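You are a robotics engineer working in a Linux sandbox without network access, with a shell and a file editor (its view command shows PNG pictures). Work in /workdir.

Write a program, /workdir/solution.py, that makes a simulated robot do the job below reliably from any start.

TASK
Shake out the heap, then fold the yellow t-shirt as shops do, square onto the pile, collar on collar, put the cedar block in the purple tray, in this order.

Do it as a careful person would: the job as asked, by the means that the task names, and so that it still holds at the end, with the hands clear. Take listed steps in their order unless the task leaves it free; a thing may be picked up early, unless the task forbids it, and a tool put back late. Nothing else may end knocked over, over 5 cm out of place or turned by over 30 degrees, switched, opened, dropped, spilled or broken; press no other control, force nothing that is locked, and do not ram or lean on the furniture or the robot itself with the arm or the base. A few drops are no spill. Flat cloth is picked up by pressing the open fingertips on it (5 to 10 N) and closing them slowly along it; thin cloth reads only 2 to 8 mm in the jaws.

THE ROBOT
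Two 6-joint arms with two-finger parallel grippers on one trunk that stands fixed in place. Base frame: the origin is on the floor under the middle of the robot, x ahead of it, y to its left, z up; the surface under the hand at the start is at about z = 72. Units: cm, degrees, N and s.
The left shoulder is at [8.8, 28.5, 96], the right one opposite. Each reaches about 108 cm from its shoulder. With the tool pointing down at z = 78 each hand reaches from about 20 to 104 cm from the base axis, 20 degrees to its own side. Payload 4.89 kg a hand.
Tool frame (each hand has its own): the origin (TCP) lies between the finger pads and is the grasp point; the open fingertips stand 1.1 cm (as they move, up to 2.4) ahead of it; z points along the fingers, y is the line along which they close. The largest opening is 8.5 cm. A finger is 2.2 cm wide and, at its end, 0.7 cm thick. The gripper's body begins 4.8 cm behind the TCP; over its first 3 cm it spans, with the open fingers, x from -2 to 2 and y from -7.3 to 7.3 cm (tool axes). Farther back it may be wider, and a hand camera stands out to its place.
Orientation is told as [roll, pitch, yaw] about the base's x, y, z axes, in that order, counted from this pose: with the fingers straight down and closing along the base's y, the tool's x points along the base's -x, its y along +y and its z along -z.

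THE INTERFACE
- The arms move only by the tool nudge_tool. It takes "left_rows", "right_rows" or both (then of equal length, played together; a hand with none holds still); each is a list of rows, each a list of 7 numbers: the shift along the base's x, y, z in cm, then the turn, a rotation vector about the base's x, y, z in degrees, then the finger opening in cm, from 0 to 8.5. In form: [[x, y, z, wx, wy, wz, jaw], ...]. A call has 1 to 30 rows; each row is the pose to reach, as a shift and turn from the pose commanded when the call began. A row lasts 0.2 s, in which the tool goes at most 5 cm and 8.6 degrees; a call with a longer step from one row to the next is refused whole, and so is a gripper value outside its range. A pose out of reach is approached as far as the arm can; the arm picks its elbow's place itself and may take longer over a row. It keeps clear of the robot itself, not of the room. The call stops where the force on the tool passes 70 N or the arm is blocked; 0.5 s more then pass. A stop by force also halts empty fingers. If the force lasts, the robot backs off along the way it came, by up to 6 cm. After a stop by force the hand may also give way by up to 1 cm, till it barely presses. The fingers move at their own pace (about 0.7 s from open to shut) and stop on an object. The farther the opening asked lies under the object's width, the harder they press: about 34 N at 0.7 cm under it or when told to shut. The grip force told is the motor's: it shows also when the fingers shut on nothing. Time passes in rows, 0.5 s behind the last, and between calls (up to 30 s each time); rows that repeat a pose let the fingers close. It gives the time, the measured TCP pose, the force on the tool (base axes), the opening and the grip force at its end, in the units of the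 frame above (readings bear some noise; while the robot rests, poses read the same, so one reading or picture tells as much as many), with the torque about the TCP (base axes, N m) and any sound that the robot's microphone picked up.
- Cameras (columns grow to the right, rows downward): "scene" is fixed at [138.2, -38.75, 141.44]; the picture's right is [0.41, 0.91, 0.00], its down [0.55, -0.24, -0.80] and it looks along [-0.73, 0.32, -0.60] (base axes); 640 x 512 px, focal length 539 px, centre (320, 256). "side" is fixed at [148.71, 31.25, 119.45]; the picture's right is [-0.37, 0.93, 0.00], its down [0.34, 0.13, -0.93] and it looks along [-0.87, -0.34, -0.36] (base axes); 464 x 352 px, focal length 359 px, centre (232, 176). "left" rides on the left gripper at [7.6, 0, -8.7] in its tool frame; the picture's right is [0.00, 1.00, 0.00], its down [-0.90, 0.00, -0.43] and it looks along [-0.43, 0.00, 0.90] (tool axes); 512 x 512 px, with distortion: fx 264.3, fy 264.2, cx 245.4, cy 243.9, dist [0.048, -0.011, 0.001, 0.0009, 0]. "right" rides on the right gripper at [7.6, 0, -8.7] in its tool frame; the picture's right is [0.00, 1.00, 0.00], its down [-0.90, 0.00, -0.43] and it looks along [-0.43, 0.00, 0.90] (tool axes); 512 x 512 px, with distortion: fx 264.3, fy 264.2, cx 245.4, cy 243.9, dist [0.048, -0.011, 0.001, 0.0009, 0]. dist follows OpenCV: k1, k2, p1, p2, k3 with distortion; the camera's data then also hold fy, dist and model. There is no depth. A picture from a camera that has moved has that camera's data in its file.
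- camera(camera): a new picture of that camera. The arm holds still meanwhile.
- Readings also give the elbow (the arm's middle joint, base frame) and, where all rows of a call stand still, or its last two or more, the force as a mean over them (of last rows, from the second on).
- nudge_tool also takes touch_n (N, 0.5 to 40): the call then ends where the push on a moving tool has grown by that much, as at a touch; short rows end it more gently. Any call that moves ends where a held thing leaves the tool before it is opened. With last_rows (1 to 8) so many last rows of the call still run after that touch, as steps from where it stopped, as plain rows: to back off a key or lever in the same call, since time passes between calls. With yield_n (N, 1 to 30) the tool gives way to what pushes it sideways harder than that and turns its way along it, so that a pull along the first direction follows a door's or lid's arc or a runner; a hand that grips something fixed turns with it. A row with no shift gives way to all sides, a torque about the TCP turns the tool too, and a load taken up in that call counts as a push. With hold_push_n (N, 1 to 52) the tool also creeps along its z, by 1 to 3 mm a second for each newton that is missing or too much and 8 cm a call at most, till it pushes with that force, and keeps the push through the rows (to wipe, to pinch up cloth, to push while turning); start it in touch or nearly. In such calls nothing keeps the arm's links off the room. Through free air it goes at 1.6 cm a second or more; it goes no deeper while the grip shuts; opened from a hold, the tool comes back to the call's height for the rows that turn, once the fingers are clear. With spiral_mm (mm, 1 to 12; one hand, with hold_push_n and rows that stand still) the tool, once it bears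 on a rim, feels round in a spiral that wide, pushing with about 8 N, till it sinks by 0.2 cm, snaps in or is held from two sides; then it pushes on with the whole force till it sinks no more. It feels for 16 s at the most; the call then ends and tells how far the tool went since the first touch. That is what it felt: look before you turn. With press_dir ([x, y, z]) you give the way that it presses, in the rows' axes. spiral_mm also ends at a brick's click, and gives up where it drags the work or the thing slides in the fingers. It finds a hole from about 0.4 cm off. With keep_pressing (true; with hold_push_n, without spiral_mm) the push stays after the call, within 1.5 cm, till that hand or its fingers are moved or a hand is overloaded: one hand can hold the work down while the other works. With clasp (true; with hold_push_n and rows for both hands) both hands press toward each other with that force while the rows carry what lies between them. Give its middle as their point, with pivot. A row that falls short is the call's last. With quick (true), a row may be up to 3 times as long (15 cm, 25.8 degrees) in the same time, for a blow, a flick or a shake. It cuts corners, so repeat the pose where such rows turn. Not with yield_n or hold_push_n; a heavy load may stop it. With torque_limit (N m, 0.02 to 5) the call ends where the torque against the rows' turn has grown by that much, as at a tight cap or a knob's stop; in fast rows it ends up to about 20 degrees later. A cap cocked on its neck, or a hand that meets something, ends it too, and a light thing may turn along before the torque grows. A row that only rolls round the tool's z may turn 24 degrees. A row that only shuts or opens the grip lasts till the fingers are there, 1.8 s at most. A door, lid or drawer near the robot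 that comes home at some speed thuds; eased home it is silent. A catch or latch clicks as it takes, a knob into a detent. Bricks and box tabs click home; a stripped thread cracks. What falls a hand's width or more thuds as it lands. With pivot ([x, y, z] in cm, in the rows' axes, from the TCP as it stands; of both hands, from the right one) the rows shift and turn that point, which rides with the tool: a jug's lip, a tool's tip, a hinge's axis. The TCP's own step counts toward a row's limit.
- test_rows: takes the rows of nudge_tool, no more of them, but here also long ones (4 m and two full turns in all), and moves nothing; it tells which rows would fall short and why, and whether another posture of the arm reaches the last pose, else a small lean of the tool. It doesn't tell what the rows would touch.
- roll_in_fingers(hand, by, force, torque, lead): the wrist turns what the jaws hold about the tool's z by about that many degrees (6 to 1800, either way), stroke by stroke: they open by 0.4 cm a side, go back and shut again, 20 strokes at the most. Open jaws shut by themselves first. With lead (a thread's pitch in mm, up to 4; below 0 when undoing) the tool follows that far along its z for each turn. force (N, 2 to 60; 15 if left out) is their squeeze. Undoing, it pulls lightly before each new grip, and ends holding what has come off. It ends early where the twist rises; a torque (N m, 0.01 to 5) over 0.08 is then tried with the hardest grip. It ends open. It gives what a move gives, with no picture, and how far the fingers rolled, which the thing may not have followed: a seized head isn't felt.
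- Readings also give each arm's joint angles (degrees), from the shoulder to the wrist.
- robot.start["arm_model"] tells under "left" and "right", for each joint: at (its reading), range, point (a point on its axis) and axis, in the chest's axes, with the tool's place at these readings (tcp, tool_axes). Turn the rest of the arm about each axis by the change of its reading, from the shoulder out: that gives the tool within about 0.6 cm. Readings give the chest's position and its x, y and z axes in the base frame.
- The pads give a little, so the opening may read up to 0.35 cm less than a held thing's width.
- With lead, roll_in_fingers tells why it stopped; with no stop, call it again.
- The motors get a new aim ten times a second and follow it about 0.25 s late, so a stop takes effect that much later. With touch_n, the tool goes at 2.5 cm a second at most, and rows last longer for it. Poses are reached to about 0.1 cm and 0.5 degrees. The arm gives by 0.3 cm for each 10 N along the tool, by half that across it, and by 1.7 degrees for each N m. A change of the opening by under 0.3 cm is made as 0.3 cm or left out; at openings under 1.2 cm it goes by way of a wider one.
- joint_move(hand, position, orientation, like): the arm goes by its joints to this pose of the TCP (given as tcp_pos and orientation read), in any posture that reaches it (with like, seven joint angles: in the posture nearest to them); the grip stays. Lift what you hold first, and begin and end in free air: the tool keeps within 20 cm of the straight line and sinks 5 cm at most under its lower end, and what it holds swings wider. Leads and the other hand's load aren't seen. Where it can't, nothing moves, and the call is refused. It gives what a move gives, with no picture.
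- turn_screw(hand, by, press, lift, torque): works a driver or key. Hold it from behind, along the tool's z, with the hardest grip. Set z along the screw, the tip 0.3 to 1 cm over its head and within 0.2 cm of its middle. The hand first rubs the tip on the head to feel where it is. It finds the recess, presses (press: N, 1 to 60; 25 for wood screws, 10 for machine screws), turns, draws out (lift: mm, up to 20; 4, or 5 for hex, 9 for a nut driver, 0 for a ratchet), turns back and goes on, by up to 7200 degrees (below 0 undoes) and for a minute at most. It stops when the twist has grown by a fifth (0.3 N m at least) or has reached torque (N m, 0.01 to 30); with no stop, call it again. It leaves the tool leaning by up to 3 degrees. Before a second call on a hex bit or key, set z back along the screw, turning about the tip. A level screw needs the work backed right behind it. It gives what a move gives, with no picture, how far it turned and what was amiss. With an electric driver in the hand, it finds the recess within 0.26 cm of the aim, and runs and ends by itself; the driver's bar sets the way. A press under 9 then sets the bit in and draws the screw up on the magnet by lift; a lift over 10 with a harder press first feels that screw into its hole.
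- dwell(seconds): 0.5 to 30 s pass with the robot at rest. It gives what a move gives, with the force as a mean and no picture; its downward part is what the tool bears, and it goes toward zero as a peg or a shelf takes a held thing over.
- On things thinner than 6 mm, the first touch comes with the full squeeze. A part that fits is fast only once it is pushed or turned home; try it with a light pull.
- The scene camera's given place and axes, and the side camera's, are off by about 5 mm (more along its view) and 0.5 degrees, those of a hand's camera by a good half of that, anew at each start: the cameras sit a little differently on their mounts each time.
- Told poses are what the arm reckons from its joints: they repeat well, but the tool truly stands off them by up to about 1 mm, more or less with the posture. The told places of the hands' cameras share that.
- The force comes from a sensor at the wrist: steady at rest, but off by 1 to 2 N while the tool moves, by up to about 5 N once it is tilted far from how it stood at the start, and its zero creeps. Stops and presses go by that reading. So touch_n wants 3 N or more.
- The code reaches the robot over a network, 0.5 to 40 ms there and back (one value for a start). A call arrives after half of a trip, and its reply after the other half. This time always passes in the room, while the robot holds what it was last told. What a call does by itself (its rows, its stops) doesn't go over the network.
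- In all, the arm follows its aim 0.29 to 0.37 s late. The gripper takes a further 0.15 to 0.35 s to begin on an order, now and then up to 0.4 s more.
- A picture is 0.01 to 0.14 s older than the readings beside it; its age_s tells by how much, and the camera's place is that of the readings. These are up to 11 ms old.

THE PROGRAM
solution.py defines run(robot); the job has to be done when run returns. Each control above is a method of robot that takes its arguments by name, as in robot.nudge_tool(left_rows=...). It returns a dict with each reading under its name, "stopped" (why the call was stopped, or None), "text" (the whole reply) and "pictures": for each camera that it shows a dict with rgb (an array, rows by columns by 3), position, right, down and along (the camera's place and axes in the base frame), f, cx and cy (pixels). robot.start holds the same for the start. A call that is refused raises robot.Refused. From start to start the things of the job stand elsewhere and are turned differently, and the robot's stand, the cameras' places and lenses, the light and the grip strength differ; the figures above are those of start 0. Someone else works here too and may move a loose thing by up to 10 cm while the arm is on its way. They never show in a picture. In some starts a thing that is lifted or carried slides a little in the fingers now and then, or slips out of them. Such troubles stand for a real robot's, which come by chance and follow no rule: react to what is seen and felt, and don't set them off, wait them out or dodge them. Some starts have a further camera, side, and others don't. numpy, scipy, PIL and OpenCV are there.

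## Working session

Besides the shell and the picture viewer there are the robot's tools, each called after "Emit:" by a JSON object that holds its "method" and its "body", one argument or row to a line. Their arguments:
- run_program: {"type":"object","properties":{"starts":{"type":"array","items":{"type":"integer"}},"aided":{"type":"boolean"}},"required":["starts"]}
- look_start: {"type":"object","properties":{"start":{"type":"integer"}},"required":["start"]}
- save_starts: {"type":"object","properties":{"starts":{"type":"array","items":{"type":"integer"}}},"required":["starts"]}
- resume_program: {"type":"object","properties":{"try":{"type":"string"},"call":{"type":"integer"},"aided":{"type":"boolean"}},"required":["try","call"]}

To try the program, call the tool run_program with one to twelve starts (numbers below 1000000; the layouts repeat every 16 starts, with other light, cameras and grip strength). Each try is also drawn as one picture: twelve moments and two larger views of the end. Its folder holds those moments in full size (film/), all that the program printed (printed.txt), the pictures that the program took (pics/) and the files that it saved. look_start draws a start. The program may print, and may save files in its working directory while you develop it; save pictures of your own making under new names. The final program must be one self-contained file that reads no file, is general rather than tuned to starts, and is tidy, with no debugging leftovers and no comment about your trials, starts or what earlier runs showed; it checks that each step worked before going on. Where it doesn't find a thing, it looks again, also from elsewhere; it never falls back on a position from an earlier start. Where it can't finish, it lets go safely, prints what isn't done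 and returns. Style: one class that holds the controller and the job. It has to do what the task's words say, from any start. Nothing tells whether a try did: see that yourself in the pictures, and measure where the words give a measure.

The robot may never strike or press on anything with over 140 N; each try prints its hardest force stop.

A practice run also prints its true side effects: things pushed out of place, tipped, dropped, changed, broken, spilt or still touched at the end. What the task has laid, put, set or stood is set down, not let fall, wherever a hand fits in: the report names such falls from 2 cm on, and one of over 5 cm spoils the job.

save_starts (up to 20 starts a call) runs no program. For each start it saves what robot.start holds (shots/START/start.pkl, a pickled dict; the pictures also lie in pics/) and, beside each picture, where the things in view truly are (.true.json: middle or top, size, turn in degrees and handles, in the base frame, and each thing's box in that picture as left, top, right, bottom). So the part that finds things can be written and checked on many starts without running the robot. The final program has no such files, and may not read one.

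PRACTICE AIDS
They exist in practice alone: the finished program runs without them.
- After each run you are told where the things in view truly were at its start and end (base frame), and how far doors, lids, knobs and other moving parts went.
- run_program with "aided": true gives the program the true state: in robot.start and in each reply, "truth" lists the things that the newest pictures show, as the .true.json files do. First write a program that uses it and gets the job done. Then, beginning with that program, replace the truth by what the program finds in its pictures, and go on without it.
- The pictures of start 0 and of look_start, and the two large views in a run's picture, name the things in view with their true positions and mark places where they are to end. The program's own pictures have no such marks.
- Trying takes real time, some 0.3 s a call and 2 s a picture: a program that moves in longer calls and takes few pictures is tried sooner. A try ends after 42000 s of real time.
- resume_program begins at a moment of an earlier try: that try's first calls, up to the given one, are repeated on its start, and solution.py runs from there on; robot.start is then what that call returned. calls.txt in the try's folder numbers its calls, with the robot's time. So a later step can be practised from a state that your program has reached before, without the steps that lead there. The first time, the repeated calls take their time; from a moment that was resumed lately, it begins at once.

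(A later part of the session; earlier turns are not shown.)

```bash
cd /workdir && sed -n 420,830p dev/main.py
```

```text
        red, blue, light = self.tints(pictures, 0.0)
        light = np.nan_to_num(light, nan=-9.0)
        rough = ndimage.uniform_filter(np.abs(light - ndimage.uniform_filter(light, 7)), 7)
        plain = (np.abs(red) < 0.07) & (np.abs(blue) < 0.11) & (np.abs(light) < 0.7) & (rough < 0.03)
        for core in regions(depth_in(plain) > 5.0, 500.0):
            middle, axis, length, width = rectangle(depth_in(~core) < 5.5)
            self.table = (np.abs(local(np.append(middle, heading(axis)), GRID)) < (length / 2, width / 2)).all(2)
            return True
        return False

    def chart(self, pictures):
        """Notes where the things are and what room is free. Tells whether the shirt and the pile are known."""
        masks = self.coloured(pictures, 1.5)
        shirts, piles, trays = regions(masks["yellow"], 120.0), regions(masks["red"], 150.0), self.trays(masks)
        if piles and (self.pile is None or piles[0].sum() * CELL ** 2 > 350.0):
            self.pile = np.append(GRID[piles[0]].mean(0), 0.0 if self.pile is None else self.pile[2])
            self.room = self.table & (depth_in(~hull(piles[0] | trays[0] if trays else piles[0])) > 4.5)
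        if self.pile is None or not shirts:
            return False
        self.shirt = shirts[0]
        self.tray = next((GRID[tray].mean(0) for tray in trays), None)
        self.block = next((GRID[block].mean(0) for block in self.blocks(masks)), None)
        return True

    @staticmethod
    def trays(masks):
        return regions(ndimage.binary_opening(masks["purple"], np.ones((7, 7))), 25.0)

    def blocks(self, masks):
        return [mask for mask in regions(masks["red"], 6.0, 50.0)
                if rectangle(mask)[2] < 9.0 and rectangle(mask)[3] > 1.8
                and np.abs(local(self.pile, GRID[mask].mean(0))).max() > 14.0]

    def free_spot(self, size, wanted):
        """The middle of a free rectangle of the table, as near as can be to a wanted spot."""
        window = np.round(np.array(size) / CELL).astype(int)
        taken = ~self.room | (self.block is not None and np.linalg.norm(GRID - self.block, axis=2) < 3.5)
        blocked = ndimage.uniform_filter(taken.astype(np.float32), window) * size[0] * size[1]
        cost = np.linalg.norm((GRID - wanted) * (1.5, 1.0), axis=2) + 0.7 * blocked
        return GRID[np.unravel_index(np.argmin(cost), cost.shape)]

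    def measure_pile(self):
        """Takes the pile's middle and the heading of its collar from close above."""
        hand = "left" if self.pile[1] > 0 else "right"
        for distance in (42.0, 52.0):
            masks = self.coloured(self.look_closely(hand, self.pile[:2], distance), 3.5)
            for top in regions(masks["red"], 150.0)[:1]:
                middle, _, length, width = rectangle(top)
                self.pile[:2] = middle
                if masks["seen"][depth_in(~top) < 1.0].all():
                    self.size = np.array([length, width]) + 0.7
                    axis = self.side_axis(top)
                    along = (GRID[top] - middle) @ axis
                    notched = np.sum(along > along.max() - 1.5) < np.sum(along < along.min() + 1.5)
                    self.pile[2] = heading(axis if notched else -axis)
                    self.note('pile', self.pile, self.size)  # dev
                    return
        raise Setback("the pile is not to be seen")

    @staticmethod
    def side_axis(mask):
        """The direction of the line midway between an oblong region's long sides."""
        middle, axis, length, _ = rectangle(mask)
        points = local(np.append(middle, heading(axis)), GRID[mask])
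        inner = points[np.abs(points[:, 0]) < length / 2 - 3.5]
        return direction(heading(axis) + np.degrees(np.arctan(np.polyfit(inner[:, 0], inner[:, 1], 1)[0])))

    def see_shirt(self, spot, height=0.4):
        """Takes the shirt's region from above a spot, going after it if it isn't all in view."""
        for attempt in range(4):
            pictures = self.look(spot, 52.0 + 4 * attempt)
            masks = self.coloured(pictures, height)
            found = regions(masks["yellow"], 120.0)
            self.block = next((GRID[block].mean(0) for block in self.blocks(masks)), self.block)
            if found:
                self.shirt = found[0]
                if masks["seen"][depth_in(~self.shirt) < 1.0].all():
                    break
            else:
                self.survey()
            spot = GRID[self.shirt].mean(0)
        self.snap(pictures, height)  # dev
        return pictures

    def fit(self, model, frame):
        """The frame in which an outline fits the shirt best, with little regard to the sleeves."""
        model = resampled(model, 0.8)
        outside = depth_in(~self.shirt) - depth_in(self.shirt)
        weight = np.where((model[:, 0] > 24.0) & (np.abs(model[:, 1]) > 12.0), 0.1, 1.0)
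        return optimize.least_squares(lambda f: weight * sample(outside, placed(f, model)), frame, loss="cauchy",
                                      f_scale=0.5, x_scale=(1, 1, 3), max_nfev=30).x

    def hem(self):
        """The frame of the shirt, if a straight hem with square corners shows."""
        ring = outline(self.shirt)
        before, after = unit(ring - np.roll(ring, 8, 0)), unit(np.roll(ring, -8, 0) - ring)
        bend = np.degrees(np.arctan2(before[:, 0] * after[:, 1] - before[:, 1] * after[:, 0], (before * after).sum(1)))
        corners = np.flatnonzero((bend > 35) & (bend == ndimage.maximum_filter1d(bend, 17, mode="wrap")))
        outside = depth_in(~self.shirt) - depth_in(self.shirt)
        found = []
        for i, j in itertools.permutations(corners, 2):
            edge = ring[j] - ring[i]
            if abs(np.linalg.norm(edge) - HEM) < 4.0 and (j - i) % len(ring) * 0.4 < HEM + 7.0:
                frame = np.append((ring[i] + ring[j]) / 2, heading(across(edge)))
                half = np.linalg.norm(edge) / 2
                model = [(0, w) for w in np.linspace(-half, half, 15)]
                model += [(s, side * half) for s in np.arange(2, 17, 2) for side in (1, -1)]
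                found.append((np.abs(sample(outside, placed(frame, model))).mean(), frame, ring[[i, j]]))
        self.note('hems', [(round(e, 2), f) for e, f, c in found])  # dev
        error, frame, ends = min(found, key=lambda item: item[0], default=(np.inf, None, None))
        return (frame, ends) if error < 1.6 else (None, None)

    def shows_front(self, pictures, frame, height):
        """Whether the front's deep neckline shows in the middle under the collar."""
        window = np.dstack(np.meshgrid(np.arange(LENGTH - 11, LENGTH, 0.1), np.arange(-8, 8, 0.1), indexing="ij"))
        angles = np.radians(np.linspace(-60, 60, 25))
        arcs = np.array([(11 - top - deep * np.cos(angles), 8 + shift + half * np.sin(angles))
                         for top in np.arange(-0.4, 2.7, 0.2) for deep in (4.6, 5.1, 5.6)
                         for half in (4.5, 5.0, 5.5, 6.0) for shift in np.arange(-1.6, 1.7, 0.4)])
        scores = []
        for picture in pictures:
            light = sample(np.log(self.redrawn(picture, height)[0][..., :2].sum(2)), placed(frame, window))
            groove = ndimage.gaussian_filter(light, 7.0) - ndimage.gaussian_filter(light, 1.5)
            depths = ndimage.map_coordinates(groove, 10 * arcs.swapaxes(0, 1), order=1)
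            scores.append(np.percentile(depths, 35, axis=1).max())
        self.note('front', np.array(scores) * 1000)  # dev
        return np.mean(scores) > 0.023

    # ---- handling cloth

    def pinching(self, hand, spot, out, thick=0.2, jaw=4.0, normal=None, reserve=0.6):
        """The pose with one fingertip on the cloth at a spot and the other outside its edge, and the way out.

        Where the reach is short, the hand leans along the edge, or its jaws swing a little, rather toward a normal.
        """
        choices = []
        for swing in (0, 22, -22, 45, -45):
            way = direction(heading(out) + swing)
            aside = across(way) * (1.0 if across(way) @ (BASE[hand][:2] - spot) > 0 else -1.0)
            p = pose(spot + way * jaw / 2, thick / 2, nearest(heading(way) - 90, -60 * SIDE[hand], 180.0),
                     way * np.degrees(0.6 * thick / jaw), jaw)
            p = self.reaching(hand, p, aside, reserve)
            lean = p[LEAN] @ aside
            cost = lean + 0.5 * abs(swing) - (0.0 if normal is None else 16.0 * way @ normal)
            choices.append((cost, shifted(p, up=1.1 * np.sin(np.radians(lean))), way))
        return min(choices, key=lambda choice: choice[0])[1:]

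    def pinch(self, grips, press=7.0):
        """Presses the open fingertips down and sweeps the outer one in. Tells whether all hands hold cloth."""
        self.travel({hand: shifted(p, up=2.0) for hand, (p, _) in grips.items()}, APPROACH)
        free = {hand: self.force(hand)[2] for hand in grips}
        goals = {hand: shifted(p, up=-0.15) for hand, (p, _) in grips.items()}
        for _ in range(6):
            self.move({hand: [p, p] for hand, p in goals.items()}, step=1.2)
            lack = {hand: press - (self.force(hand)[2] - free[hand]) for hand in grips}
            self.show('down')  # dev
            goals = {hand: shifted(p, up=-0.35 if lack[hand] > press - 1 else -lack[hand] / 33.0)
                     for hand, p in goals.items()}
            if all(-12.0 < lack[hand] < press - 2.0 for hand in grips):
                break
        paths = {}
        for hand, p in goals.items():
            out = grips[hand][1]
            openings = np.r_[np.linspace(p[JAW], 0.0, int(p[JAW] / 0.8) + 1), 0.0, 0.0, 0.0]
            closed = np.minimum(p[JAW] - np.r_[p[JAW], openings[:-1]], p[JAW] - 0.5)
            paths[hand] = [shifted(p, across(out) * 0.15 * (1 - k % 2) - out * closed[k] / 2, jaw=opening)
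                           for k, opening in enumerate(openings)]
        self.play(paths)
        self.show('pinched')  # dev
        return self.holding(grips)

    def holding(self, hands):
        return all(self.width(hand) > 0.1 for hand in hands)

    def release(self, hands=HANDS, jaw=3.0):
        """Opens the fingers where they are, draws them out of the cloth and straightens the hands."""
        ways = {}
        for hand in hands:
            p, back = shifted(self.aim[hand], jaw=max(jaw, self.aim[hand][JAW])), backward(self.aim[hand])
            clear = shifted(p, back[:2] * 3.0, 8.0)
            clear[LEAN] /= 2
            way = [shifted(p, up=0.2 * k) for k in range(1, 5)]
            way += [shifted(p, back[:2] * 2.0, 0.8 + back[2] * 2.0), clear]
            ways[hand] = [self.reaching(hand, p) for p in way]
        self.move(ways)

    def corner_grip(self, hand, tip, thick=0.3, normal=None):
        """The pinch of the shirt's corner at a tip of its outline."""
        near = GRID[self.shirt]
        inward = unit(near[np.linalg.norm(near - tip, axis=1) < 6.0].mean(0) - tip)
        return self.pinching(hand, tip + inward * 3.0, -inward, thick, normal=normal)

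    def far_ends(self):
        """The two points of the shirt's outline that lie farthest apart."""
        ring = outline(self.shirt)
        apart = np.linalg.norm(ring[:, None] - ring[None], axis=2)
        return ring[list(np.unravel_index(np.argmax(apart), apart.shape))]

    def trailing_ends(self, drawn):
        """The two corners that hung lowest when the shirt was laid by drawing it in some direction."""
        ring = outline(self.shirt)
        ends = np.array([ring[np.argmax(ring @ (side * across(drawn) - drawn))] for side in (0.8, -0.8)])
        if np.linalg.norm(ends[0] - ends[1]) < 18.0:
            sides = ring[[np.argmax(ring @ across(drawn)), np.argmin(ring @ across(drawn))]]
            ends[1] = sides[np.argmax(np.linalg.norm(sides - ends[0], axis=1))]
        return ends

    def sleeve_ends(self, frame):
        """The upper corners of the two cuffs."""
        ring = outline(self.shirt)
        return np.array([ring[np.argmax(local(frame, ring) @ (0.6, side))] for side in (1, -1)])

    def see_heap(self, hand, height):
        """Takes the shirt's region from close above with one hand."""
        pictures = self.look_closely(hand, GRID[self.shirt].mean(0), 44.0)
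        self.shirt = next(iter(regions(self.coloured(pictures, height)["yellow"], 120.0)), self.shirt)
        self.snap(pictures, height)  # dev

    def fetch(self, middle):
        """Draws the heap by one end to where both hands reach it."""
        hand = "left" if GRID[self.shirt].mean(0)[1] > middle[1] else "right"
        self.see_heap(hand, 0.8)
        spot = GRID[self.shirt].mean(0)
        tip = min(self.far_ends(), key=lambda end: SIDE[hand] * end[1])
        grip, out = self.corner_grip(hand, tip, 0.6)
        yaw = grip[YAW] + nearest(heading(middle - tip) - heading(tip - spot), 0.0)
        yaw = np.clip(yaw, -60 * SIDE[hand] - 80, -60 * SIDE[hand] + 80)
        end = middle - (0.0, 16.0 * SIDE[hand])
        if self.pinch({hand: (grip, out)}):
            way = [shifted(grip, up=5.0, jaw=0.0), pose(end, 4.0, yaw), pose(end, 1.0, yaw)]
            self.move({hand: [self.reaching(hand, p) for p in way]}, step=4.0)
        self.release([hand], 4.0)

    def lift_off(self, middle):
        """Lifts the shirt off the pile by its top layer, and lays it down where both hands reach it."""
        hand = "left" if self.pile[1] > 0 else "right"
        self.see_heap(hand, PILE)
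        spot = GRID[np.unravel_index(np.argmax(depth_in(self.shirt)), self.shirt.shape)]
        grip, out = self.pinching(hand, spot, across(AHEAD) * SIDE[hand], 0.0, 5.0)
        self.travel({hand: shifted(grip, up=14.0)})
        if self.pinch({hand: (shifted(grip, up=self.lower(hand, grip)), out)}, 5.0):
            first, last = (middle + (0.0, side * SIDE[hand]) for side in (10.0, -14.0))
            stops = ((spot, 48.0), (first, 48.0), (first, 26.0), (last, 1.0))
            self.move({hand: [self.reaching(hand, pose(*stop, grip[YAW])) for stop in stops]}, step=3.0)
        self.release([hand], 4.0)

    def turned(self, hand, grip, normal, spot, height, turn=0.0, over=0.0, lean=35.0, tilt=(0.0, 0.0)):
        """The pose in which a grip follows its edge, turned level by an angle and turned over by a share."""
        slant = nearest(heading(grip[1]) - heading(normal), 0.0)
        edge = direction(heading(normal) + turn)
        outward = direction(slant) * (np.cos(np.pi * over), 1.0) @ np.array([edge, across(edge)])
        return self.reaching(hand, pose(spot, height, grip[0][YAW] + turn - 2 * slant * over,
                                        lean * min(1.0, 2 * over) * outward + tilt))

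    def easiest(self, grips, ways):
        """Of the two ways round that each hand can pinch, those that leave most room: the margin, grips and ways."""
        ways = {hand: [self.reaching(hand, shifted(p, up=APPROACH)), p, shifted(p, -out * p[JAW] / 2, jaw=0.0),
                       *ways[hand]] for hand, (p, out) in grips.items()}
        turns = {}
        for hand in HANDS:
            twists = np.array([self.twist(hand, p) for p in ways[hand]])
            turns[hand] = sorted((0, 180, -180), key=lambda turn: np.abs(twists + turn).max())[:2]
        choices = []
        for pair in itertools.product(*turns.values()):
            whole = {hand: [p + np.eye(7)[YAW] * turn for p in ways[hand]] for hand, turn in zip(HANDS, pair)}
            choices.append((self.margin(whole), {hand: (whole[hand][1], grips[hand][1]) for hand in HANDS},
                            {hand: whole[hand][3:] for hand in HANDS}))
            if choices[-1][0] > 3.0:
                break
        return max(choices, key=lambda choice: choice[0])

    def held_way(self, grips, normal, stops, half):
        """The hands' poses while they hold an edge: each stop is its middle, height, turn and share turned over.

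        The higher they are, the more the arms stay bent, which keeps each elbow above the other hand.
        """
        start, ways = heading(grips["left"][0][XY] - grips["right"][0][XY]), {hand: [] for hand in HANDS}
        for hand, (middle, height, turn, over) in itertools.product(HANDS, stops):
            spot = middle + SIDE[hand] * half * direction(start + turn)
            p = self.turned(hand, grips[hand], normal, spot, height, turn, over)
            ways[hand].append(self.reaching(hand, p, reserve=0.6 + height / 12))
        return ways

    def lay_out(self, ends, normal, options, length):
        """Lifts the shirt by two corners, pulls it taut, shakes it and lays it down by drawing it along.

        The normal points out of the edge between the corners, if they have one. Each option is (its merit, the
        middle of the place, the direction to draw in, whether to turn the shirt over). Gives the place
        and the direction, or None for that if the shirt didn't stay in both hands.
        """
        plans = []
        for pair, bias in itertools.product((ends, ends[::-1]), [None] if normal is None else [normal, -normal]):
            grips = {hand: self.corner_grip(hand, end, normal=bias) for hand, end in zip(HANDS, pair)}
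            edge = grips["left"][0][XY] - grips["right"][0][XY]
            for (merit, middle, drawn, flip), side in itertools.product(options, (1, -1)):
                line = side * across(drawn)
                turn = nearest(heading(line) - heading(edge), 0.0)
                if line[1] < -0.5 or edge[1] < -15.0 or abs(turn) > 125:
                    continue
                if normal is not None and flip != (direction(heading(normal) + turn) @ drawn < 0):
                    continue
                first, last = middle - drawn * (length / 2 + 1.0), middle + drawn * (length / 2 - 2.0)
                here = ends.mean(0)
                stops = [(here, 8.0, 0.0, 0.2), (here, 24.0, 0.0, 0.4), ((here + middle) / 2, 47.0, turn / 3, 0.5),
                         ((middle + first) / 2, 47.0, turn, 0.5), (first, length + 2.0, turn, 0.5)]
                stops += [(first + f * (last - first), (1 - f) * (length - 4.0) + 1.2, turn, 0.5 + f * f / 2)
                          for f in np.linspace(0.1, 1.0, 5)]
                stops = [(*stop[:3], stop[3] * flip) for stop in stops]
                ways = self.held_way(grips, drawn if normal is None else normal, stops[1:], HEM / 2 + 0.5 * flip)
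                margin, chosen, _ = self.easiest(grips, ways)
                plans.append((3.0 * min(margin, 2.2) + merit - abs(turn) / 100, chosen, stops, middle, drawn))
        self.note('plans', np.array([p[0] for p in plans]))  # dev
        _, grips, stops, middle, drawn = max(plans, key=lambda plan: plan[0])
        normal, widest = (drawn, 21.0) if normal is None else (normal, HEM / 2 + 1.0)
        if not self.pinch(grips):
            self.release()
            return GRID[self.shirt].mean(0), None
        half = np.linalg.norm(self.aim["left"][XY] - self.aim["right"][XY]) / 2
        self.move(self.held_way(grips, normal, stops[:4], np.clip(half - 0.5, 10.0, widest)))
        self.show('lifted')  # dev
        if self.holding(HANDS):
            half = self.stretch(widest + 2.0) - 0.3
            self.shake(drawn)
        self.peek()  # dev
        kept = self.holding(HANDS)
        self.move(self.held_way(grips, normal, stops[4:], np.clip(half, 10.0, widest)), step=4.0)
        self.show('laid')  # dev
        self.release()
        return middle, drawn if kept else None

    def stretch(self, most):
        """Moves the hands apart until the cloth is taut or half their distance is at its most. Gives that half."""
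        line = self.aim["left"][XY] - self.aim["right"][XY]
        room = np.clip(most - np.linalg.norm(line) / 2, 0.5, 8.0)
        ways = {hand: [self.reaching(hand, shifted(self.aim[hand], SIDE[hand] * unit(line) * room * f), reserve=4.0)
                       for f in (0.25, 0.5, 0.75, 1.0)] for hand in HANDS}
        self.play(self.rows(ways, step=0.5), touch_n=3.5)
        self.show('taut')  # dev
        return np.linalg.norm(self.aim["left"][XY] - self.aim["right"][XY]) / 2

    def shake(self, way):
        """Flaps the hanging shirt to and fro, then lets it come to rest."""
        line = unit(self.aim["left"][XY] - self.aim["right"][XY])
        beats = [(4, -5), (4, -5), (-4, 0), (-4, 0), (4, -6), (-3, 0), (3, -6), (-3, 0), (0, -6), (0, 0)] + [(0, 0)] * 4
        self.play({hand: [self.reaching(hand, shifted(self.aim[hand], way * out * 0.8 - SIDE[hand] * line * 0.5, up))
                          for out, up in beats] for hand in HANDS}, quick=True)

    def turn_over(self, takes, normal, height, spread=0.0):
        """Folds an edge over in an arc, along which the hands spread. Each take is (spot, thickness, goal).

        Tells whether both hands got hold of the cloth; if not, it stays where it was.
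        """
        plans = []
        for pair, reserve in itertools.product((takes, takes[::-1]), (0.6, 5.5)):
            grips, ways = {}, {}
            for hand, (spot, thick, goal), other in zip(HANDS, pair, pair[::-1]):
                grips[hand], ways[hand] = self.pinching(hand, spot, normal, thick, reserve=reserve), []
                arc, apart = 0.3 * np.linalg.norm(goal - spot), spread * unit(spot - other[0])
                for f in np.linspace(0.125, 1.0, 8):
                    gone, bow = (1 - np.cos(np.pi * f)) / 2, np.sin(np.pi * f)
                    p = self.turned(hand, grips[hand], normal, spot + (goal - spot) * gone + apart * bow,
                                    0.3 + f * (height - 0.3) + arc * bow, over=f)
                    ways[hand].append(self.reaching(hand, p, reserve=reserve))
            margin, grips, ways = self.easiest(grips, ways)
            leaning = sum(np.linalg.norm(grips[hand][0][LEAN]) for hand in HANDS)
            plans.append((min(margin, 3.0) - leaning / 10, grips, ways))
        self.note('plans', np.array([p[0] for p in plans]))  # dev
        _, grips, ways = max(plans, key=lambda plan: plan[0])
        held = self.pinch(grips)
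        if held:
            self.move(ways, step=3.0)
            self.show('folded')  # dev
            self.peek()  # dev
        self.release(jaw=2.5)
        return held

    # ---- the job

    def on_pile(self):
        """Whether some of the shirt was last seen over the pile."""
        return np.any(np.all(np.abs(local(self.pile, GRID[self.shirt])) < self.size / 2 - 1.0, axis=1))

    def lies_flat(self, frame):
        """The shirt's fitted frame, how far its outline is from a flat shirt's, and how much length it lacks (cm)."""
        frame = self.fit(FLAT, frame)
        ring = local(frame, outline(self.shirt))
        body = ring[(ring[:, 0] < 20.0) | (np.abs(ring[:, 1]) < 11.0)]
        astray = max(abs(cv2.pointPolygonTest(FLAT.astype(np.float32), tuple(p), True)) for p in body.tolist())
        tucked = sample(depth_in(~self.shirt), placed(frame, resampled(FLAT, 0.5))).max()
        lack = LENGTH - ring[:, 0].max() + np.median(ring[ring[:, 0] < ring[:, 0].min() + 6.0, 0])
        self.note('flat', frame, astray, tucked, lack)  # dev
        return frame, max(astray, 0.85 * tucked, lack), lack

    def shake_out(self):
        """Gets the shirt flat and face down, its hem the way that the pile's collar points. Gives its frame.

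        A heap is first hung up by two ends. Once the hem shows, the shirt is hung up by that and laid crosswise,
        which may turn it over, and then lengthwise with the same face up, which leaves the shoulders smooth.
        A sleeve that stays tucked in is freed by hanging the shirt up by its cuffs.
        """
        wanted = AHEAD * np.sign(direction(self.pile[2])[0])
        spot, drawn, before = GRID[self.shirt].mean(0), None, np.inf
        for attempt in range(ROUNDS):
            place = self.free_spot((46, 52), (65, 0))
            self.note('place', place, 'wanted', wanted)  # dev
            if self.on_pile() or np.linalg.norm(spot - place) > 22.0:
                (self.lift_off if self.on_pile() else self.fetch)(place)
                spot, drawn = place, None
            pictures = self.see_shirt(spot)
            spot = GRID[self.shirt].mean(0)
            if self.on_pile() or np.linalg.norm(spot - place) > 22.0:
```

```bash
cd /workdir && sed -n 830,1260p dev/main.py
```

```text
            if self.on_pile() or np.linalg.norm(spot - place) > 22.0:
                continue
            frame, ends = self.hem()
            if frame is None:
                ends = self.far_ends() if drawn is None else self.trailing_ends(drawn)
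            else:
                frame, error, lack = self.lies_flat(frame)
                flat = error < 2.0 + 0.06 * attempt
                if not flat and (lack < 1.5 or error > 0.7 * before):
                    frame, ends = None, self.sleeve_ends(frame)
                before = np.inf if flat else error
            if frame is None:
                options = [(1.0, place, wanted, False), (0.0, place, -wanted, False)]
                (spot, drawn), before = self.lay_out(ends, None, options, 36.0), np.inf
                continue
            front = flat and self.shows_front(pictures, frame, 0.4)
            if flat and not front and direction(frame[2]) @ wanted < -0.97:
                return frame
            options = [(6.5, self.free_spot((46, 45), (65, 0)), wanted, False)] if flat and not front else []
            spot, drawn = self.lay_out(ends, -direction(frame[2]), options + self.crosswise(front), LENGTH)
        raise Setback("the shirt would not lie flat")

    def crosswise(self, turn_over):
        """The options for laying the shirt crosswise, with more merit if it is turned over as asked.

        Turning it over takes more room between the arms, which a slant gives.
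        """
        options = []
        for side, (flip, slant) in itertools.product((1.0, -1.0), ((False, 0.0), (True, 0.0), (True, 13.0))):
            middle = self.free_spot((35 + 0.6 * slant, 47), (60.0, -side * (6.0 + 2.0 * flip)))
            merit = -8.0 * (flip != turn_over) - 0.1 * (middle[1] * side + slant)
            options.append((merit, middle, direction(side * (90 + slant)), flip))
        return options

    def edge_at(self, frame, along, side):
        """How far out the shirt's edge lies on one side, at some distance from the hem."""
        points = local(frame, GRID[self.shirt])
        return np.max(side * points[np.abs(points[:, 0] - along) < 0.8, 1], initial=0.0)

    def fold_sides(self, frame):
        """Folds both sides in with their sleeves, to the pile's width. Gives the strip's frame."""
        half, model = self.size[1] / 2 - 0.6, resampled(FLAT, 0.4)
        for side in (1.0, -1.0):
            model[:, 1] = side * np.minimum(side * model[:, 1], half)
            for _ in range(3):
                ring = local(frame, outline(self.shirt)) * (1.0, side)
                cuff = ring[np.argmax(ring @ (0.6, 1.0))]
                out, takes = side * across(direction(frame[2])), []
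                for along, slack, thick in ((ring[ring[:, 1] > half, 0].min() + 2.4, -0.6, 0.2),
                                            (cuff[0] - 0.8, 0.5, 0.3)):
                    far = self.edge_at(frame, along, side) - 2.5
                    spot, goal = placed(frame, [(along, side * far), (along, side * (2 * half - far + slack))])
                    takes.append((spot, thick, goal))
                    self.note('take', along, far)  # dev
                held = self.turn_over(takes, out, 1.2)
                self.see_shirt(placed(frame, (LENGTH / 2, 0.0)), 0.7)
                if held:
                    break
            frame = self.fit(model, frame)
            edges = np.array([self.edge_at(frame, along, side) for along in np.arange(2.5, LENGTH - 4.0, 1.5)])
            self.note('side', frame, edges)  # dev
            if np.abs(edges - half).max() > 1.6:
                raise Setback("a side did not fold straight")
        return frame

    def end_at(self, frame, beside, end):
        """How far along the shirt's edge lies at one end, at some distance from its middle line."""
        points = local(frame, GRID[self.shirt])
        along = points[np.abs(points[:, 1] - beside) < 0.6, 0]
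        if not len(along):
            raise Setback("the shirt has moved")
        return end * np.max(end * along)

    def fold_hem(self, frame):
        """Folds the hem up to the shoulders."""
        for _ in range(3):
            top = local(frame, GRID[self.shirt])[:, 0].max()
            takes = []
            for side in (1, -1):
                beside = side * (self.edge_at(frame, 3.0, side) - 1.6)
                spot = (self.end_at(frame, beside, -1) + 2.3, beside)
                goal = (top - 3.8, side * (self.edge_at(frame, top - 6.0, side) - 1.6))
                takes.append((placed(frame, spot), 0.4, placed(frame, goal)))
            held = self.turn_over(takes, -direction(frame[2]), 2.0, 0.6)
            self.see_shirt(placed(frame, (0.7 * LENGTH, 0.0)), 1.5)
            if held:
                return
        raise Setback("the hem did not stay in the fingers")

    def package(self, toward):
        """The folded shirt's frame, headed near some direction, its length and width, and how far it bulges."""
        middle, axis, _, _ = rectangle(self.shirt)
        frame = np.append(middle, nearest(heading(axis), heading(toward), 90.0))
        points = local(frame, GRID[self.shirt])
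        inner = points[np.abs(points[:, 0]) < 0.33 * np.ptp(points[:, 0])]
        frame[2] += np.degrees(np.arctan(np.polyfit(inner[:, 0], inner[:, 1], 1)[0]))
        points = local(frame, GRID[self.shirt])
        low, high = points.min(0), points.max(0)
        frame[:2] = placed(frame, (low + high) / 2)
        return frame, high - low, 1 - len(points) * CELL ** 2 / np.prod(high - low)

    def fold_grip(self, hand, frame, spot):
        """The pinch of the folded shirt's fold, leaning along it as the hand will have to over the pile."""
        p, out = self.pinching(hand, placed(frame, spot), direction(frame[2]), 0.8, 5.0)
        stops = ((self.size[0] / 2, PILE + self.size[0] - 4.0), (-spot[0], PILE))
        leans = [self.reaching(hand, pose(placed(self.pile, (along, spot[1])), up))[LEAN] for along, up in stops]
        tilt = np.clip(np.mean(leans, 0) @ across(out), -25.0, 25.0)
        p[LEAN] += tilt * across(out)
        return shifted(p, up=1.1 * np.sin(np.radians(abs(tilt)))), out

    def way_to_pile(self, frame, spots, grips, length, lean):
        """The hands' poses that hang the folded shirt up, set its collar on the pile's and draw the fold down.

        Where the reach of the hand from the far side ends, both set the collar down a little aside or let go early.
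        """
        far, normal = "right" if self.pile[1] > 0 else "left", direction(frame[2])
        hang, turn = length / 2 + spots[far][0], nearest(self.pile[2] - frame[2], 0.0)
        begin, end = length / 2 - 0.7 + 0.3 * direction(self.pile[2]) @ AHEAD, -spots[far][0] - 1.0
        short, touch = np.zeros(2), placed(self.pile, (begin, spots[far][1]))
        while self.spare(far, self.reaching(far, pose(touch + short, PILE + hang + 2.0))) < 0.3:
            short += 0.2 * unit(BASE[far][:2] - touch)
        self.note('short', short, 'spots', spots['left'], spots['right'], grips[far][0])  # dev
        ways = {}
        for hand, spot in spots.items():
            spot = spot + (0.0, 0.3 * np.sign(spot[1]))
            tilt = across(normal) * (grips[hand][0][LEAN] @ across(normal))
            first, last = placed(self.pile, [(begin, spot[1]), (end, spot[1])]) + [short, short / 2]
            stops = [(placed(frame, spot - (back, 0.0)), height, 0.0, over)
                     for back, height, over in ((2.5, 7.0, 0.2), (10.0, 18.0, 0.4), (13.0, PILE + hang + 3.0, 0.5))]
            stops += [((stops[-1][0] + first) / 2, PILE + hang + 3.0, turn / 2, 0.5)]
            stops += [(first, PILE + hang + 2.0, turn, 0.5)]
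            stops += [(first + f * (last - first), PILE + 1.6 + (1 - f) * (hang - 3.0), turn, 0.5 + f / 2)
                      for f in np.linspace(0.0, 1.0, 21)]
            ways[hand] = [self.turned(hand, grips[hand], normal, *stop, lean, tilt) for stop in stops]
        reached = max(k for k, p in enumerate(ways[far]) if self.spare(far, p) > 0.3)
        self.note('open', reached, np.array([p[LEAN] for p in ways[far][5:reached + 1:4]]))  # dev
        return {hand: way[:reached + 1] for hand, way in ways.items()}

    def carry_to_pile(self):
        """Takes the folded shirt by its fold and lays it on the pile, front up. Tells whether it did."""
        frame, size, hollow = self.package(direction(self.pile[2]))
        self.note('package', frame, size, hollow)  # dev
        if np.abs(size - self.size).max() > 2.3 or hollow > 0.16:
            raise Setback("the folded shirt is not the pile's size")
        sides = {hand: SIDE[hand] * np.sign(direction(frame[2])[0]) for hand in HANDS}
        beside = {hand: side * (self.edge_at(frame, size[0] / 2 - 4.0, side) - 1.8) for hand, side in sides.items()}
        spots = {hand: np.array([min(self.end_at(frame, at, 1) for at in beside.values()) - 2.9, beside[hand]])
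                 for hand in HANDS}
        grips = {hand: self.fold_grip(hand, frame, spot) for hand, spot in spots.items()}
        plans = [self.easiest(grips, self.way_to_pile(frame, spots, grips, size[0], lean)) for lean in (35, 27, 18, 5)]
        self.note('margin', np.array([plan[0] for plan in plans]))  # dev
        _, grips, ways = max(plans, key=lambda plan: min(plan[0], 2.0))
        if self.pinch(grips, 9.0):
            self.move({hand: way[:3] for hand, way in ways.items()}, step=3.0)
            self.show('hung')  # dev
            self.peek()  # dev
            if self.holding(HANDS):
                self.move({hand: way[3:5] for hand, way in ways.items()}, step=3.0)
                self.show('over')  # dev
                self.peek()  # dev
                self.move({hand: way[5:] for hand, way in ways.items()}, step=2.2)
                self.show('laid')  # dev
                self.peek()  # dev
                self.release(jaw=2.5)
                return True
            self.move({hand: way[1::-1] + [shifted(grips[hand][0], up=1.0, jaw=0.0)] for hand, way in ways.items()})
        self.release(jaw=2.5)
        self.see_shirt(frame[:2], 1.5)
        return False

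    def see_pile(self, hand):
        """Takes the shirt's region on the pile from close above."""
        pictures = self.look_closely(hand, self.pile[:2], 46.0)
        found = regions(self.coloured(pictures, PILE + 1.2)["yellow"], 120.0)
        if not found:
            raise Setback("the shirt is not on the pile")
        self.shirt = found[0]
        self.snap(pictures, PILE + 1.2, self.pile[:2])  # dev
        self.peek()  # dev
        return pictures

    def tug(self, hand, frame):
        """Draws the shirt, as it lies, by the middle of its fold until it is in the middle of the pile."""
        spot = (self.end_at(frame, 0.0, -1) + 2.2, 0.0)
        grip, out = self.pinching(hand, placed(frame, spot), -direction(frame[2]), 0.0)
        if self.pinch({hand: (shifted(grip, up=PILE + 0.7), out)}, 5.0):
            raised = shifted(self.aim[hand], up=0.7)
            raised[LEAN] += 15.0 * out
            drawn = shifted(raised, placed(self.pile, spot) - placed(frame, spot) + 0.3 * out)
            drawn[LEAN] += 15.0 * out
            self.move({hand: [self.reaching(hand, p) for p in (raised, drawn)]}, step=0.8)
            self.show('tugged')  # dev
            self.peek()  # dev
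        self.release([hand], 2.5)

    def sticking_out(self, frame, size):
        """How far anything stands out from the folded shirt's sides or its fold (cm)."""
        edges = [[self.edge_at(frame, along, side) for along in np.arange(1 - size[0] / 2, size[0] / 2 - 2, 0.5)]
                 for side in (1, -1)]
        edges += [[-self.end_at(frame, beside, -1) for beside in np.arange(1 - size[1] / 2, size[1] / 2 - 1, 0.5)]]
        return max(max(edge) - np.percentile(edge, 25) for edge in edges)

    def square_up(self):
        """Makes sure that the shirt lies on the pile with its size and edges, and shows its collar.

        The first results have to keep within the limits by more than the cameras may be off.
        """
        hand = "left" if self.pile[1] > 0 else "right"
        self.results += 1
        limit = min(1.8 + 0.2 * self.results, 2.4)
        for tugs in range(3):
            pictures = self.see_pile(hand)
            frame, size, hollow = self.package(direction(self.pile[2]))
            ring = local(self.pile, outline(self.shirt))
            edges = np.array([ring.max(0), -ring.min(0)]) - self.size / 2
            self.note('on pile', local(self.pile, frame[:2]), nearest(frame[2] - self.pile[2], 0.0), size, hollow, edges, self.sticking_out(frame, size))  # dev
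            if np.abs([*edges, size - self.size]).max() < limit and abs(nearest(frame[2] - self.pile[2], 0.0)) < 6.0:
                break
            if tugs == 2 or not 0.6 < local(self.pile, frame[:2])[0] < 6.0:
                raise Setback("the shirt does not lie square on the pile")
            self.tug(hand, frame)
        if regions(self.coloured(pictures, PILE)["red"] & (np.abs(local(frame, GRID)).max(2) < 18.0), 45.0):
            raise Setback("the shirt does not cover the pile")
        if hollow > 0.16 or max(self.sticking_out(frame, size), size[1] - self.size[1]) > 1.5:
            raise Setback("the shirt on the pile is not neat")
        if not self.shows_front(pictures, np.append(placed(frame, (size[0] / 2 - LENGTH, 0.0)), frame[2]), PILE + 1.6):
            raise Setback("the collar does not show in the middle")

    def fold_shirt(self):
        """Takes the shirt from wherever it lies to the top of the pile."""
        self.piled = False
        self.survey()
        if self.size is None:
            self.measure_pile()
        frame = self.fold_sides(self.shake_out())
        self.note('SIDES', frame)  # dev
        self.fold_hem(frame)
        self.note('HEM')  # dev
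        self.measure_pile()
        if not any(self.carry_to_pile() for _ in range(3)):
            raise Setback("the folded shirt did not stay in the fingers")
        self.piled = True
        self.square_up()

    def find(self, finder, spot, height, distance):
        """The middle and long axis of a small thing, from close above; None if it isn't near the spot."""
        hand = min(HANDS, key=lambda hand: np.linalg.norm(spot - BASE[hand][:2]))
        pictures = self.look_closely(hand, spot, distance)
        masks = self.coloured(pictures, height)
        self.snap(pictures, height, spot)  # dev
        for mask in finder(masks):
            middle, axis, length, width = rectangle(mask)
            self.note('found', middle, heading(axis), length, width)  # dev
            if np.linalg.norm(middle - spot) < 16.0 and masks["seen"][depth_in(~mask) < 0.8].all():
                return middle, axis
        return None

    def block_pose(self, hand, spot, axis, height, jaw):
        """The pose with the jaws along an axis."""
        return self.reaching(hand, pose(spot, height, nearest(heading(axis) - 90, 0.0, 180.0), jaw=jaw))

    def lower(self, hand, goal):
        """Goes down until the hand or what it holds touches. Gives how far above the goal that was."""
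        self.play(self.rows({hand: goal}, step=0.5), touch_n=4.0)
        return self.aim[hand][2] - goal[2]

    def finger_room(self, spot, axis, jaw, tray):
        """How far from the tray and the pile the open fingertips come down (cm)."""
        tips = spot + np.outer((1.0, -1.0), axis) * (jaw / 2 + 0.4)
        things = ((np.append(tray[0], heading(tray[1])), np.array(TRAY)), (self.pile, self.size))
        return min((np.abs(local(frame, tips)) - size / 2).max(1).min() for frame, size in things)

    def grip_block(self, hand, spot, axis, jaw):
        """Shuts the jaws on the block as low down as they get. Gives how far above its foot that was."""
        self.travel({hand: self.block_pose(hand, spot, axis, 5.5, jaw), OTHER[hand]: self.rest(OTHER[hand])}, APPROACH)
        above = self.lower(hand, self.block_pose(hand, spot, axis, 0.4, jaw))
        self.move({hand: [shifted(self.aim[hand], up=0.3 if above > 0.5 else -0.2, jaw=0.0)] * 6})
        self.show('gripped')  # dev
        return above

    def carry_block(self, hand, stops):
        """Carries the block through stops (middle, the jaws' axis, height) and lowers it. Gives where it touches."""
        jaw = max(self.width(hand) - 1.0, 0.0)
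        self.move({hand: [self.block_pose(hand, *stop, jaw) for stop in stops]}, step=3.5)
        self.show('carried')  # dev
        return self.lower(hand, self.block_pose(hand, *stops[-1][:2], -0.2, jaw))

    def move_block(self, block, tray, other_way):
        """Takes the block, by its ends if the fingers have room, and sets it down in the tray or on the way to it.

        Tells whether the fingers got hold of it.
        """
        spot, grips = block[0], [(block[1], 8.0), (across(block[1]), 6.4)]
        rooms = [min(self.finger_room(spot, *grip, tray), most) for grip, most in zip(grips, (2.0, 1.5))]
        axis, jaw = grips[np.argmax(rooms) ^ other_way]
        near = "left" if tray[0][1] > 0 else "right"
        hand = near if spot[1] * SIDE[near] > -15.0 else OTHER[near]
        above = self.grip_block(hand, spot, axis, jaw)
        held = self.width(hand) > 1.5
        self.note('block', rooms, jaw, above, held)  # dev
        if held:
            height = 1.6 + above + 3.0 * (sample(self.room.astype(float), [spot])[0] < 0.5)
            self.block = self.free_spot((24, 24), (62, 0))
            stops = [(spot, axis, height), (self.block, across(AHEAD), height)]
            if hand == near and above < 1.0:
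                entry = tray[0] - 20.0 * tray[1] * np.sign(tray[1][1] * tray[0][1])
                way_in = [(entry, tray[1], height), ((3 * entry + tray[0]) / 4, tray[1], 4.8), (*tray, 4.8)]
                self.block = tray[0]
                if self.carry_block(hand, stops[:1] + way_in) > 2.4:
                    self.block = entry
                    self.carry_block(hand, way_in[::-1])
            else:
                self.carry_block(hand, stops)
            self.show('set')  # dev
        self.move({hand: [shifted(self.aim[hand], up=0.5, jaw=self.width(hand) + 1.7)] * 4})
        self.move({hand: self.reaching(hand, shifted(self.aim[hand], up=9.0))})
        return held

    def stow_block(self):
        """Puts the block in the tray, by way of the table's middle if one arm doesn't reach both."""
        misses = 0
        for _ in range(8):
            tray = self.tray is not None and self.find(self.trays, self.tray, 1.8, 40.0)
            block = self.block is not None and self.find(self.blocks, self.block, 1.1, 34.0)
            if not tray or not block:
                self.survey()
                continue
            self.tray, self.block = tray[0], block[0]
            if np.all(np.abs(local(np.append(tray[0], heading(tray[1])), block[0])) < (5.5, 2.0)):
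                return
            misses = 0 if self.move_block(block, tray, misses % 2) else misses + 1
        raise Setback("the block would not go in the tray")

    def let_go(self):
        """Sets down whatever the hands hold and takes them clear."""
        held = [hand for hand in HANDS if self.width(hand) > self.aim[hand][JAW] + 0.1]
        for hand in HANDS:
            if hand in held:
                self.lower(hand, self.reaching(hand, shifted(self.aim[hand], up=TABLE + 0.5 - self.aim[hand][2])))
        if held:
            self.release(held, 6.5)
        self.travel({hand: self.rest(hand) for hand in HANDS})

    def attempt(self, step, times):
        """Does a step, anew after a setback, so many times at most. Tells whether it worked."""
        for setbacks in range(times):
            try:
                if setbacks:
                    self.let_go()
                step()
                return True
            except (Setback, self.robot.Refused) as setback:
                print("Setback:", setback)
                self.note('SETBACK', setback)  # dev
        return False

    def run(self):
        """Does the steps in their order. The block is put away only once the shirt is on the pile."""
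        folded = self.attempt(self.fold_shirt, 6)
        stowed = (folded or self.piled) and self.attempt(self.stow_block, 6)
        clear = self.attempt(self.let_go, 3)
        for done, name in ((folded, "folding the shirt neatly onto the pile"),
                           (stowed, "putting the block in the tray"), (clear, "taking the hands clear")):
            if not done:
                print("Not done:", name)


def run(robot):
    ShirtFolder(robot).run()
```

```bash
cd /workdir && cat dev/build.sh && cat dev/dev.py && cat dev/r5.py && cat dev/ed.py && cat dev/t5.py && ls dev runs | head -150
```

```text
cd /workdir; cat dev/main.py dev/dev.py dev/$1.py > solution.py; python -m py_compile solution.py && rm -rf __pycache__; python -m pyflakes solution.py 2>/dev/null
import time
T0 = time.time()
np.set_printoptions(precision=1, suppress=True, linewidth=200)
def _note(self, *a):
    with open('log.txt', 'a') as f:
        print(f'[{time.time()-T0:5.0f} {self.state["clock"]:5.1f}]', *[np.round(x, 1).tolist() if isinstance(x, np.ndarray) else round(float(x), 2) if isinstance(x, (float, np.floating)) else x for x in a], file=f)
def _show(self, tag):
    self.note(' ', tag, *[x for h in HANDS for x in ('|', str(self.measured(h, self.aim[h])[:6]).replace('  ',' ').replace('  ',' '), 'F', self.force(h), 'T', (np.array(self.state[h+'_wrist_torque'])*100).round()[:2], 'w', self.width(h), 'j', round(self.state[h+'_joint angles'][6]), round(self.twist(h,self.aim[h])))])
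def _odd(self):
    odd = [l for l in self.state['text'].split('\n') if not l.startswith(('clock', 'left_', 'right_', 'chest', 'left joints', 'right joints')) and 'as was asked' not in l and not l.startswith('stops so far')]
    if odd: self.note('    !', ' / '.join(odd)[:240])
def _snap(self, pictures, height, mid=None):
    self.n = getattr(self, 'n', 0) + 1
    rgb, w = self.redrawn(pictures[0], height)
    for p in pictures[1:]:
        r2, w2 = self.redrawn(p, height); rgb = np.where((w2 > w)[..., None], r2, rgb); w = np.maximum(w, w2)
    im = np.clip(rgb - 4, 0, 255).astype(np.uint8); im[w == 0] //= 2
    edge = ndimage.binary_dilation(self.shirt, iterations=2) & ~ndimage.binary_dilation(self.shirt); im[edge] = (0, 0, 255)
    c = cells(GRID[self.shirt].mean(0) if mid is None else mid).astype(int); im = np.pad(im, ((120, 120), (120, 120), (0, 0)))
    im = np.ascontiguousarray(im[c[0]:c[0] + 240, c[1]:c[1] + 240][::-1, ::-1, ::-1])
    cv2.putText(im, f'{self.n} t{self.state["clock"]:.0f}', (2, 12), 0, .4, (255, 0, 0), 1)
    cv2.imwrite(f'snap_{self.n:02d}.png', im); self.note('snap', self.n, GRID[self.shirt].mean(0), int(self.shirt.sum() * CELL ** 2))
def _peek(self):
    self.robot.camera(camera='side' if 'side' in self.robot.start['pictures'] and self.robot.start['pictures']['side']['position'][0] > 100 else 'scene')
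ShirtFolder.note, ShirtFolder.show, ShirtFolder.odd, ShirtFolder.snap, ShirtFolder.peek = _note, _show, _odd, _snap, _peek
ShirtFolder.doubt = lambda self, why: self.note('DOUBT', why)
def run(robot):
    import traceback, os
    b = ShirtFolder(robot); n = int(os.getcwd().split('start')[-1])
    def once(name, after=True, skip=0):
        real, left = getattr(b, name), [skip]
        def wrapped(*a, **k):
            left[0] -= 1
            if left[0] != -1: return real(*a, **k)
            if after: real(*a, **k)
            raise Setback('injected at ' + name)
        setattr(b, name, wrapped)
    fault = {1: ('square_up',), 2: ('fold_hem',), 3: ('shake', True, 1)}.get(n // 1600)
    if fault: once(*fault); b.note('FAULT', fault)
    try: b.run()
    except Exception: b.note(traceback.format_exc())
    b.note('END')
import re
class Ed:
    def __init__(s,f='main.py'): s.f=f; s.s=open(f).read()
    def rep(s,a,b,n=1):
        assert s.s.count(a)>=1,a
        assert n!=1 or s.s.count(a)==1,(a,s.s.count(a))
        s.s=s.s.replace(a,b)
    def func(s,name,new):
        m=re.search(r'^    (@staticmethod\n    )?def %s\(.*?(?=^    (@staticmethod|def |# ----)|^\ndef |\Z)'%name,s.s,re.S|re.M)
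        assert m,name
        s.s=s.s[:m.start()]+(new.strip('\n')+'\n\n' if new else '')+s.s[m.end():]
    def save(s): open(s.f,'w').write(s.s)
from mock import *
for k in map(int,sys.argv[1:]):
    print(k); r,b=make(k); ShirtFolder.note=lambda s,*a:print('     ',*a) if a[0] in('plans','margin','short','open') and V else None
    V=len(sys.argv)<5
    L=b.free_spot((46, 52), (65, 0)); wanted = AHEAD * np.sign(direction(b.pile[2])[0]); print(L,b.pile)
    b.fetch(L); r.report('fetch'); b.look(L); r.report('look')
    b.shirt=poly((*L,100),[(-19,0),(0,-10),(19,0),(0,10)]); t=time.process_time()
    _,d=b.lay_out(b.far_ends(),None,[(1,L,wanted,False),(0,L,-wanted,False)],36.); r.report(f'sleeves {d}'); b.look(L)
    opt=b.crosswise
    for dd in (d,-d):
        b.look(L); b.shirt=poly((*(L-dd*10),heading(dd)),FLAT*(.6,1)); f,ends=b.hem()
        S,s=b.lay_out(ends,-direction(f[2]),opt(False),LENGTH); r.report(f'side {S} {s}')
        for front in (False,True):
            b.look(S); b.shirt=poly((*(S+s*19.4),heading(-s)),FLAT); f,ends=b.hem()
            P,e=b.lay_out(ends,-direction(f[2]),opt(front)+[(6.5,b.free_spot((46,45),(65,0)),wanted,False)]*(not front),LENGTH); r.report(f'  final {front} {P} {e}')
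            if abs(e[0])<.5:
                b.look(P); b.shirt=poly((*(P+e*19.4),heading(-e)),FLAT); f,ends=b.hem()
                P,e=b.lay_out(ends,-direction(f[2]),opt(False)+[(6.5,b.free_spot((46,45),(65,0)),wanted,False)],LENGTH); r.report(f'    then {P} {e}')
    L=b.free_spot((46,45),(65,0)); f=np.append(L+wanted*21.4,heading(-wanted)); b.look(L); b.shirt=poly(f,FLAT); r.report('look')
    A=resampled(FLAT,.3); A[:,1]=np.minimum(A[:,1],9.3); B=A.copy(); B[:,1]=np.maximum(B[:,1],-9.3); C=B.copy(); C[:,0]=np.maximum(C[:,0],20.4)
    q=[poly(f,A),poly(f,B),poly(f,C)]
    def see(spot,h): r.report('fold'); b.look(spot); b.shirt=q.pop(0)
    b.see_shirt=see
    f=b.fold_sides(f); b.fold_hem(f); b.carry_to_pile(); r.report('carry')
    print(time.process_time()-t)
dev:
base.py
br.sh
br6.sh
build.sh
core.py
crop.py
dev.py
e1.py
e10.py
e11.py
e12.py
e13.py
e14.py
e15.py
e16.py
e17.py
e2.py
e3.py
e4.py
e40.py
e41.py
e42.py
e43.py
e44.py
e45.py
e46.py
e5.py
e6.py
e7.py
e8.py
e9.py
ed.py
fin.py
layouts.py
m0.png
m1.png
m2.png
m3.png
main.py
main_011.py
main_012.py
main_013.py
main_014.py
main_015.py
main_019.py
main_024.py
mock.py
o.png
r1.py
r2.py
r4.py
r5.py
r6.py
r7.py
res.sh
show.py
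snaps.py
t1.py
t10.py
t11.py
t12.py
t13.py
t14.py
t15.py
t16.py
t17.py
t18.py
t19.py
t2.py
t20.py
t21.py
t22.py
t23.py
t24.py
t3.py
t30.py
t31.py
t32.py
t33.py
t34.py
t4.py
t5.out
t5.py
t5a.out
t5b.out
t6.py
t7.py
t8.py
t9.py
util.py

runs:
002_start0
003_start0
003_start2
003_start5
003_start8
004_start0
004_start2
004_start5
004_start8
005_start0
006_start0
007_start0
008_start0
009_start0
010_start0
010_start1
010_start10
010_start11
010_start13
010_start14
010_start2
010_start3
010_start4
010_start5
010_start6
010_start9
011_start0
011_start1
011_start14
011_start3
011_start5
011_start9
012_start0
012_start1
012_start11
012_start13
012_start14
012_start2
012_start3
012_start4
012_start5
012_start9
013_start16
013_start17
013_start18
013_start19
013_start20
013_start21
013_start22
013_start25
013_start26
013_start27
013_start29
013_start30
014_start32
014_start34
014_start35
```

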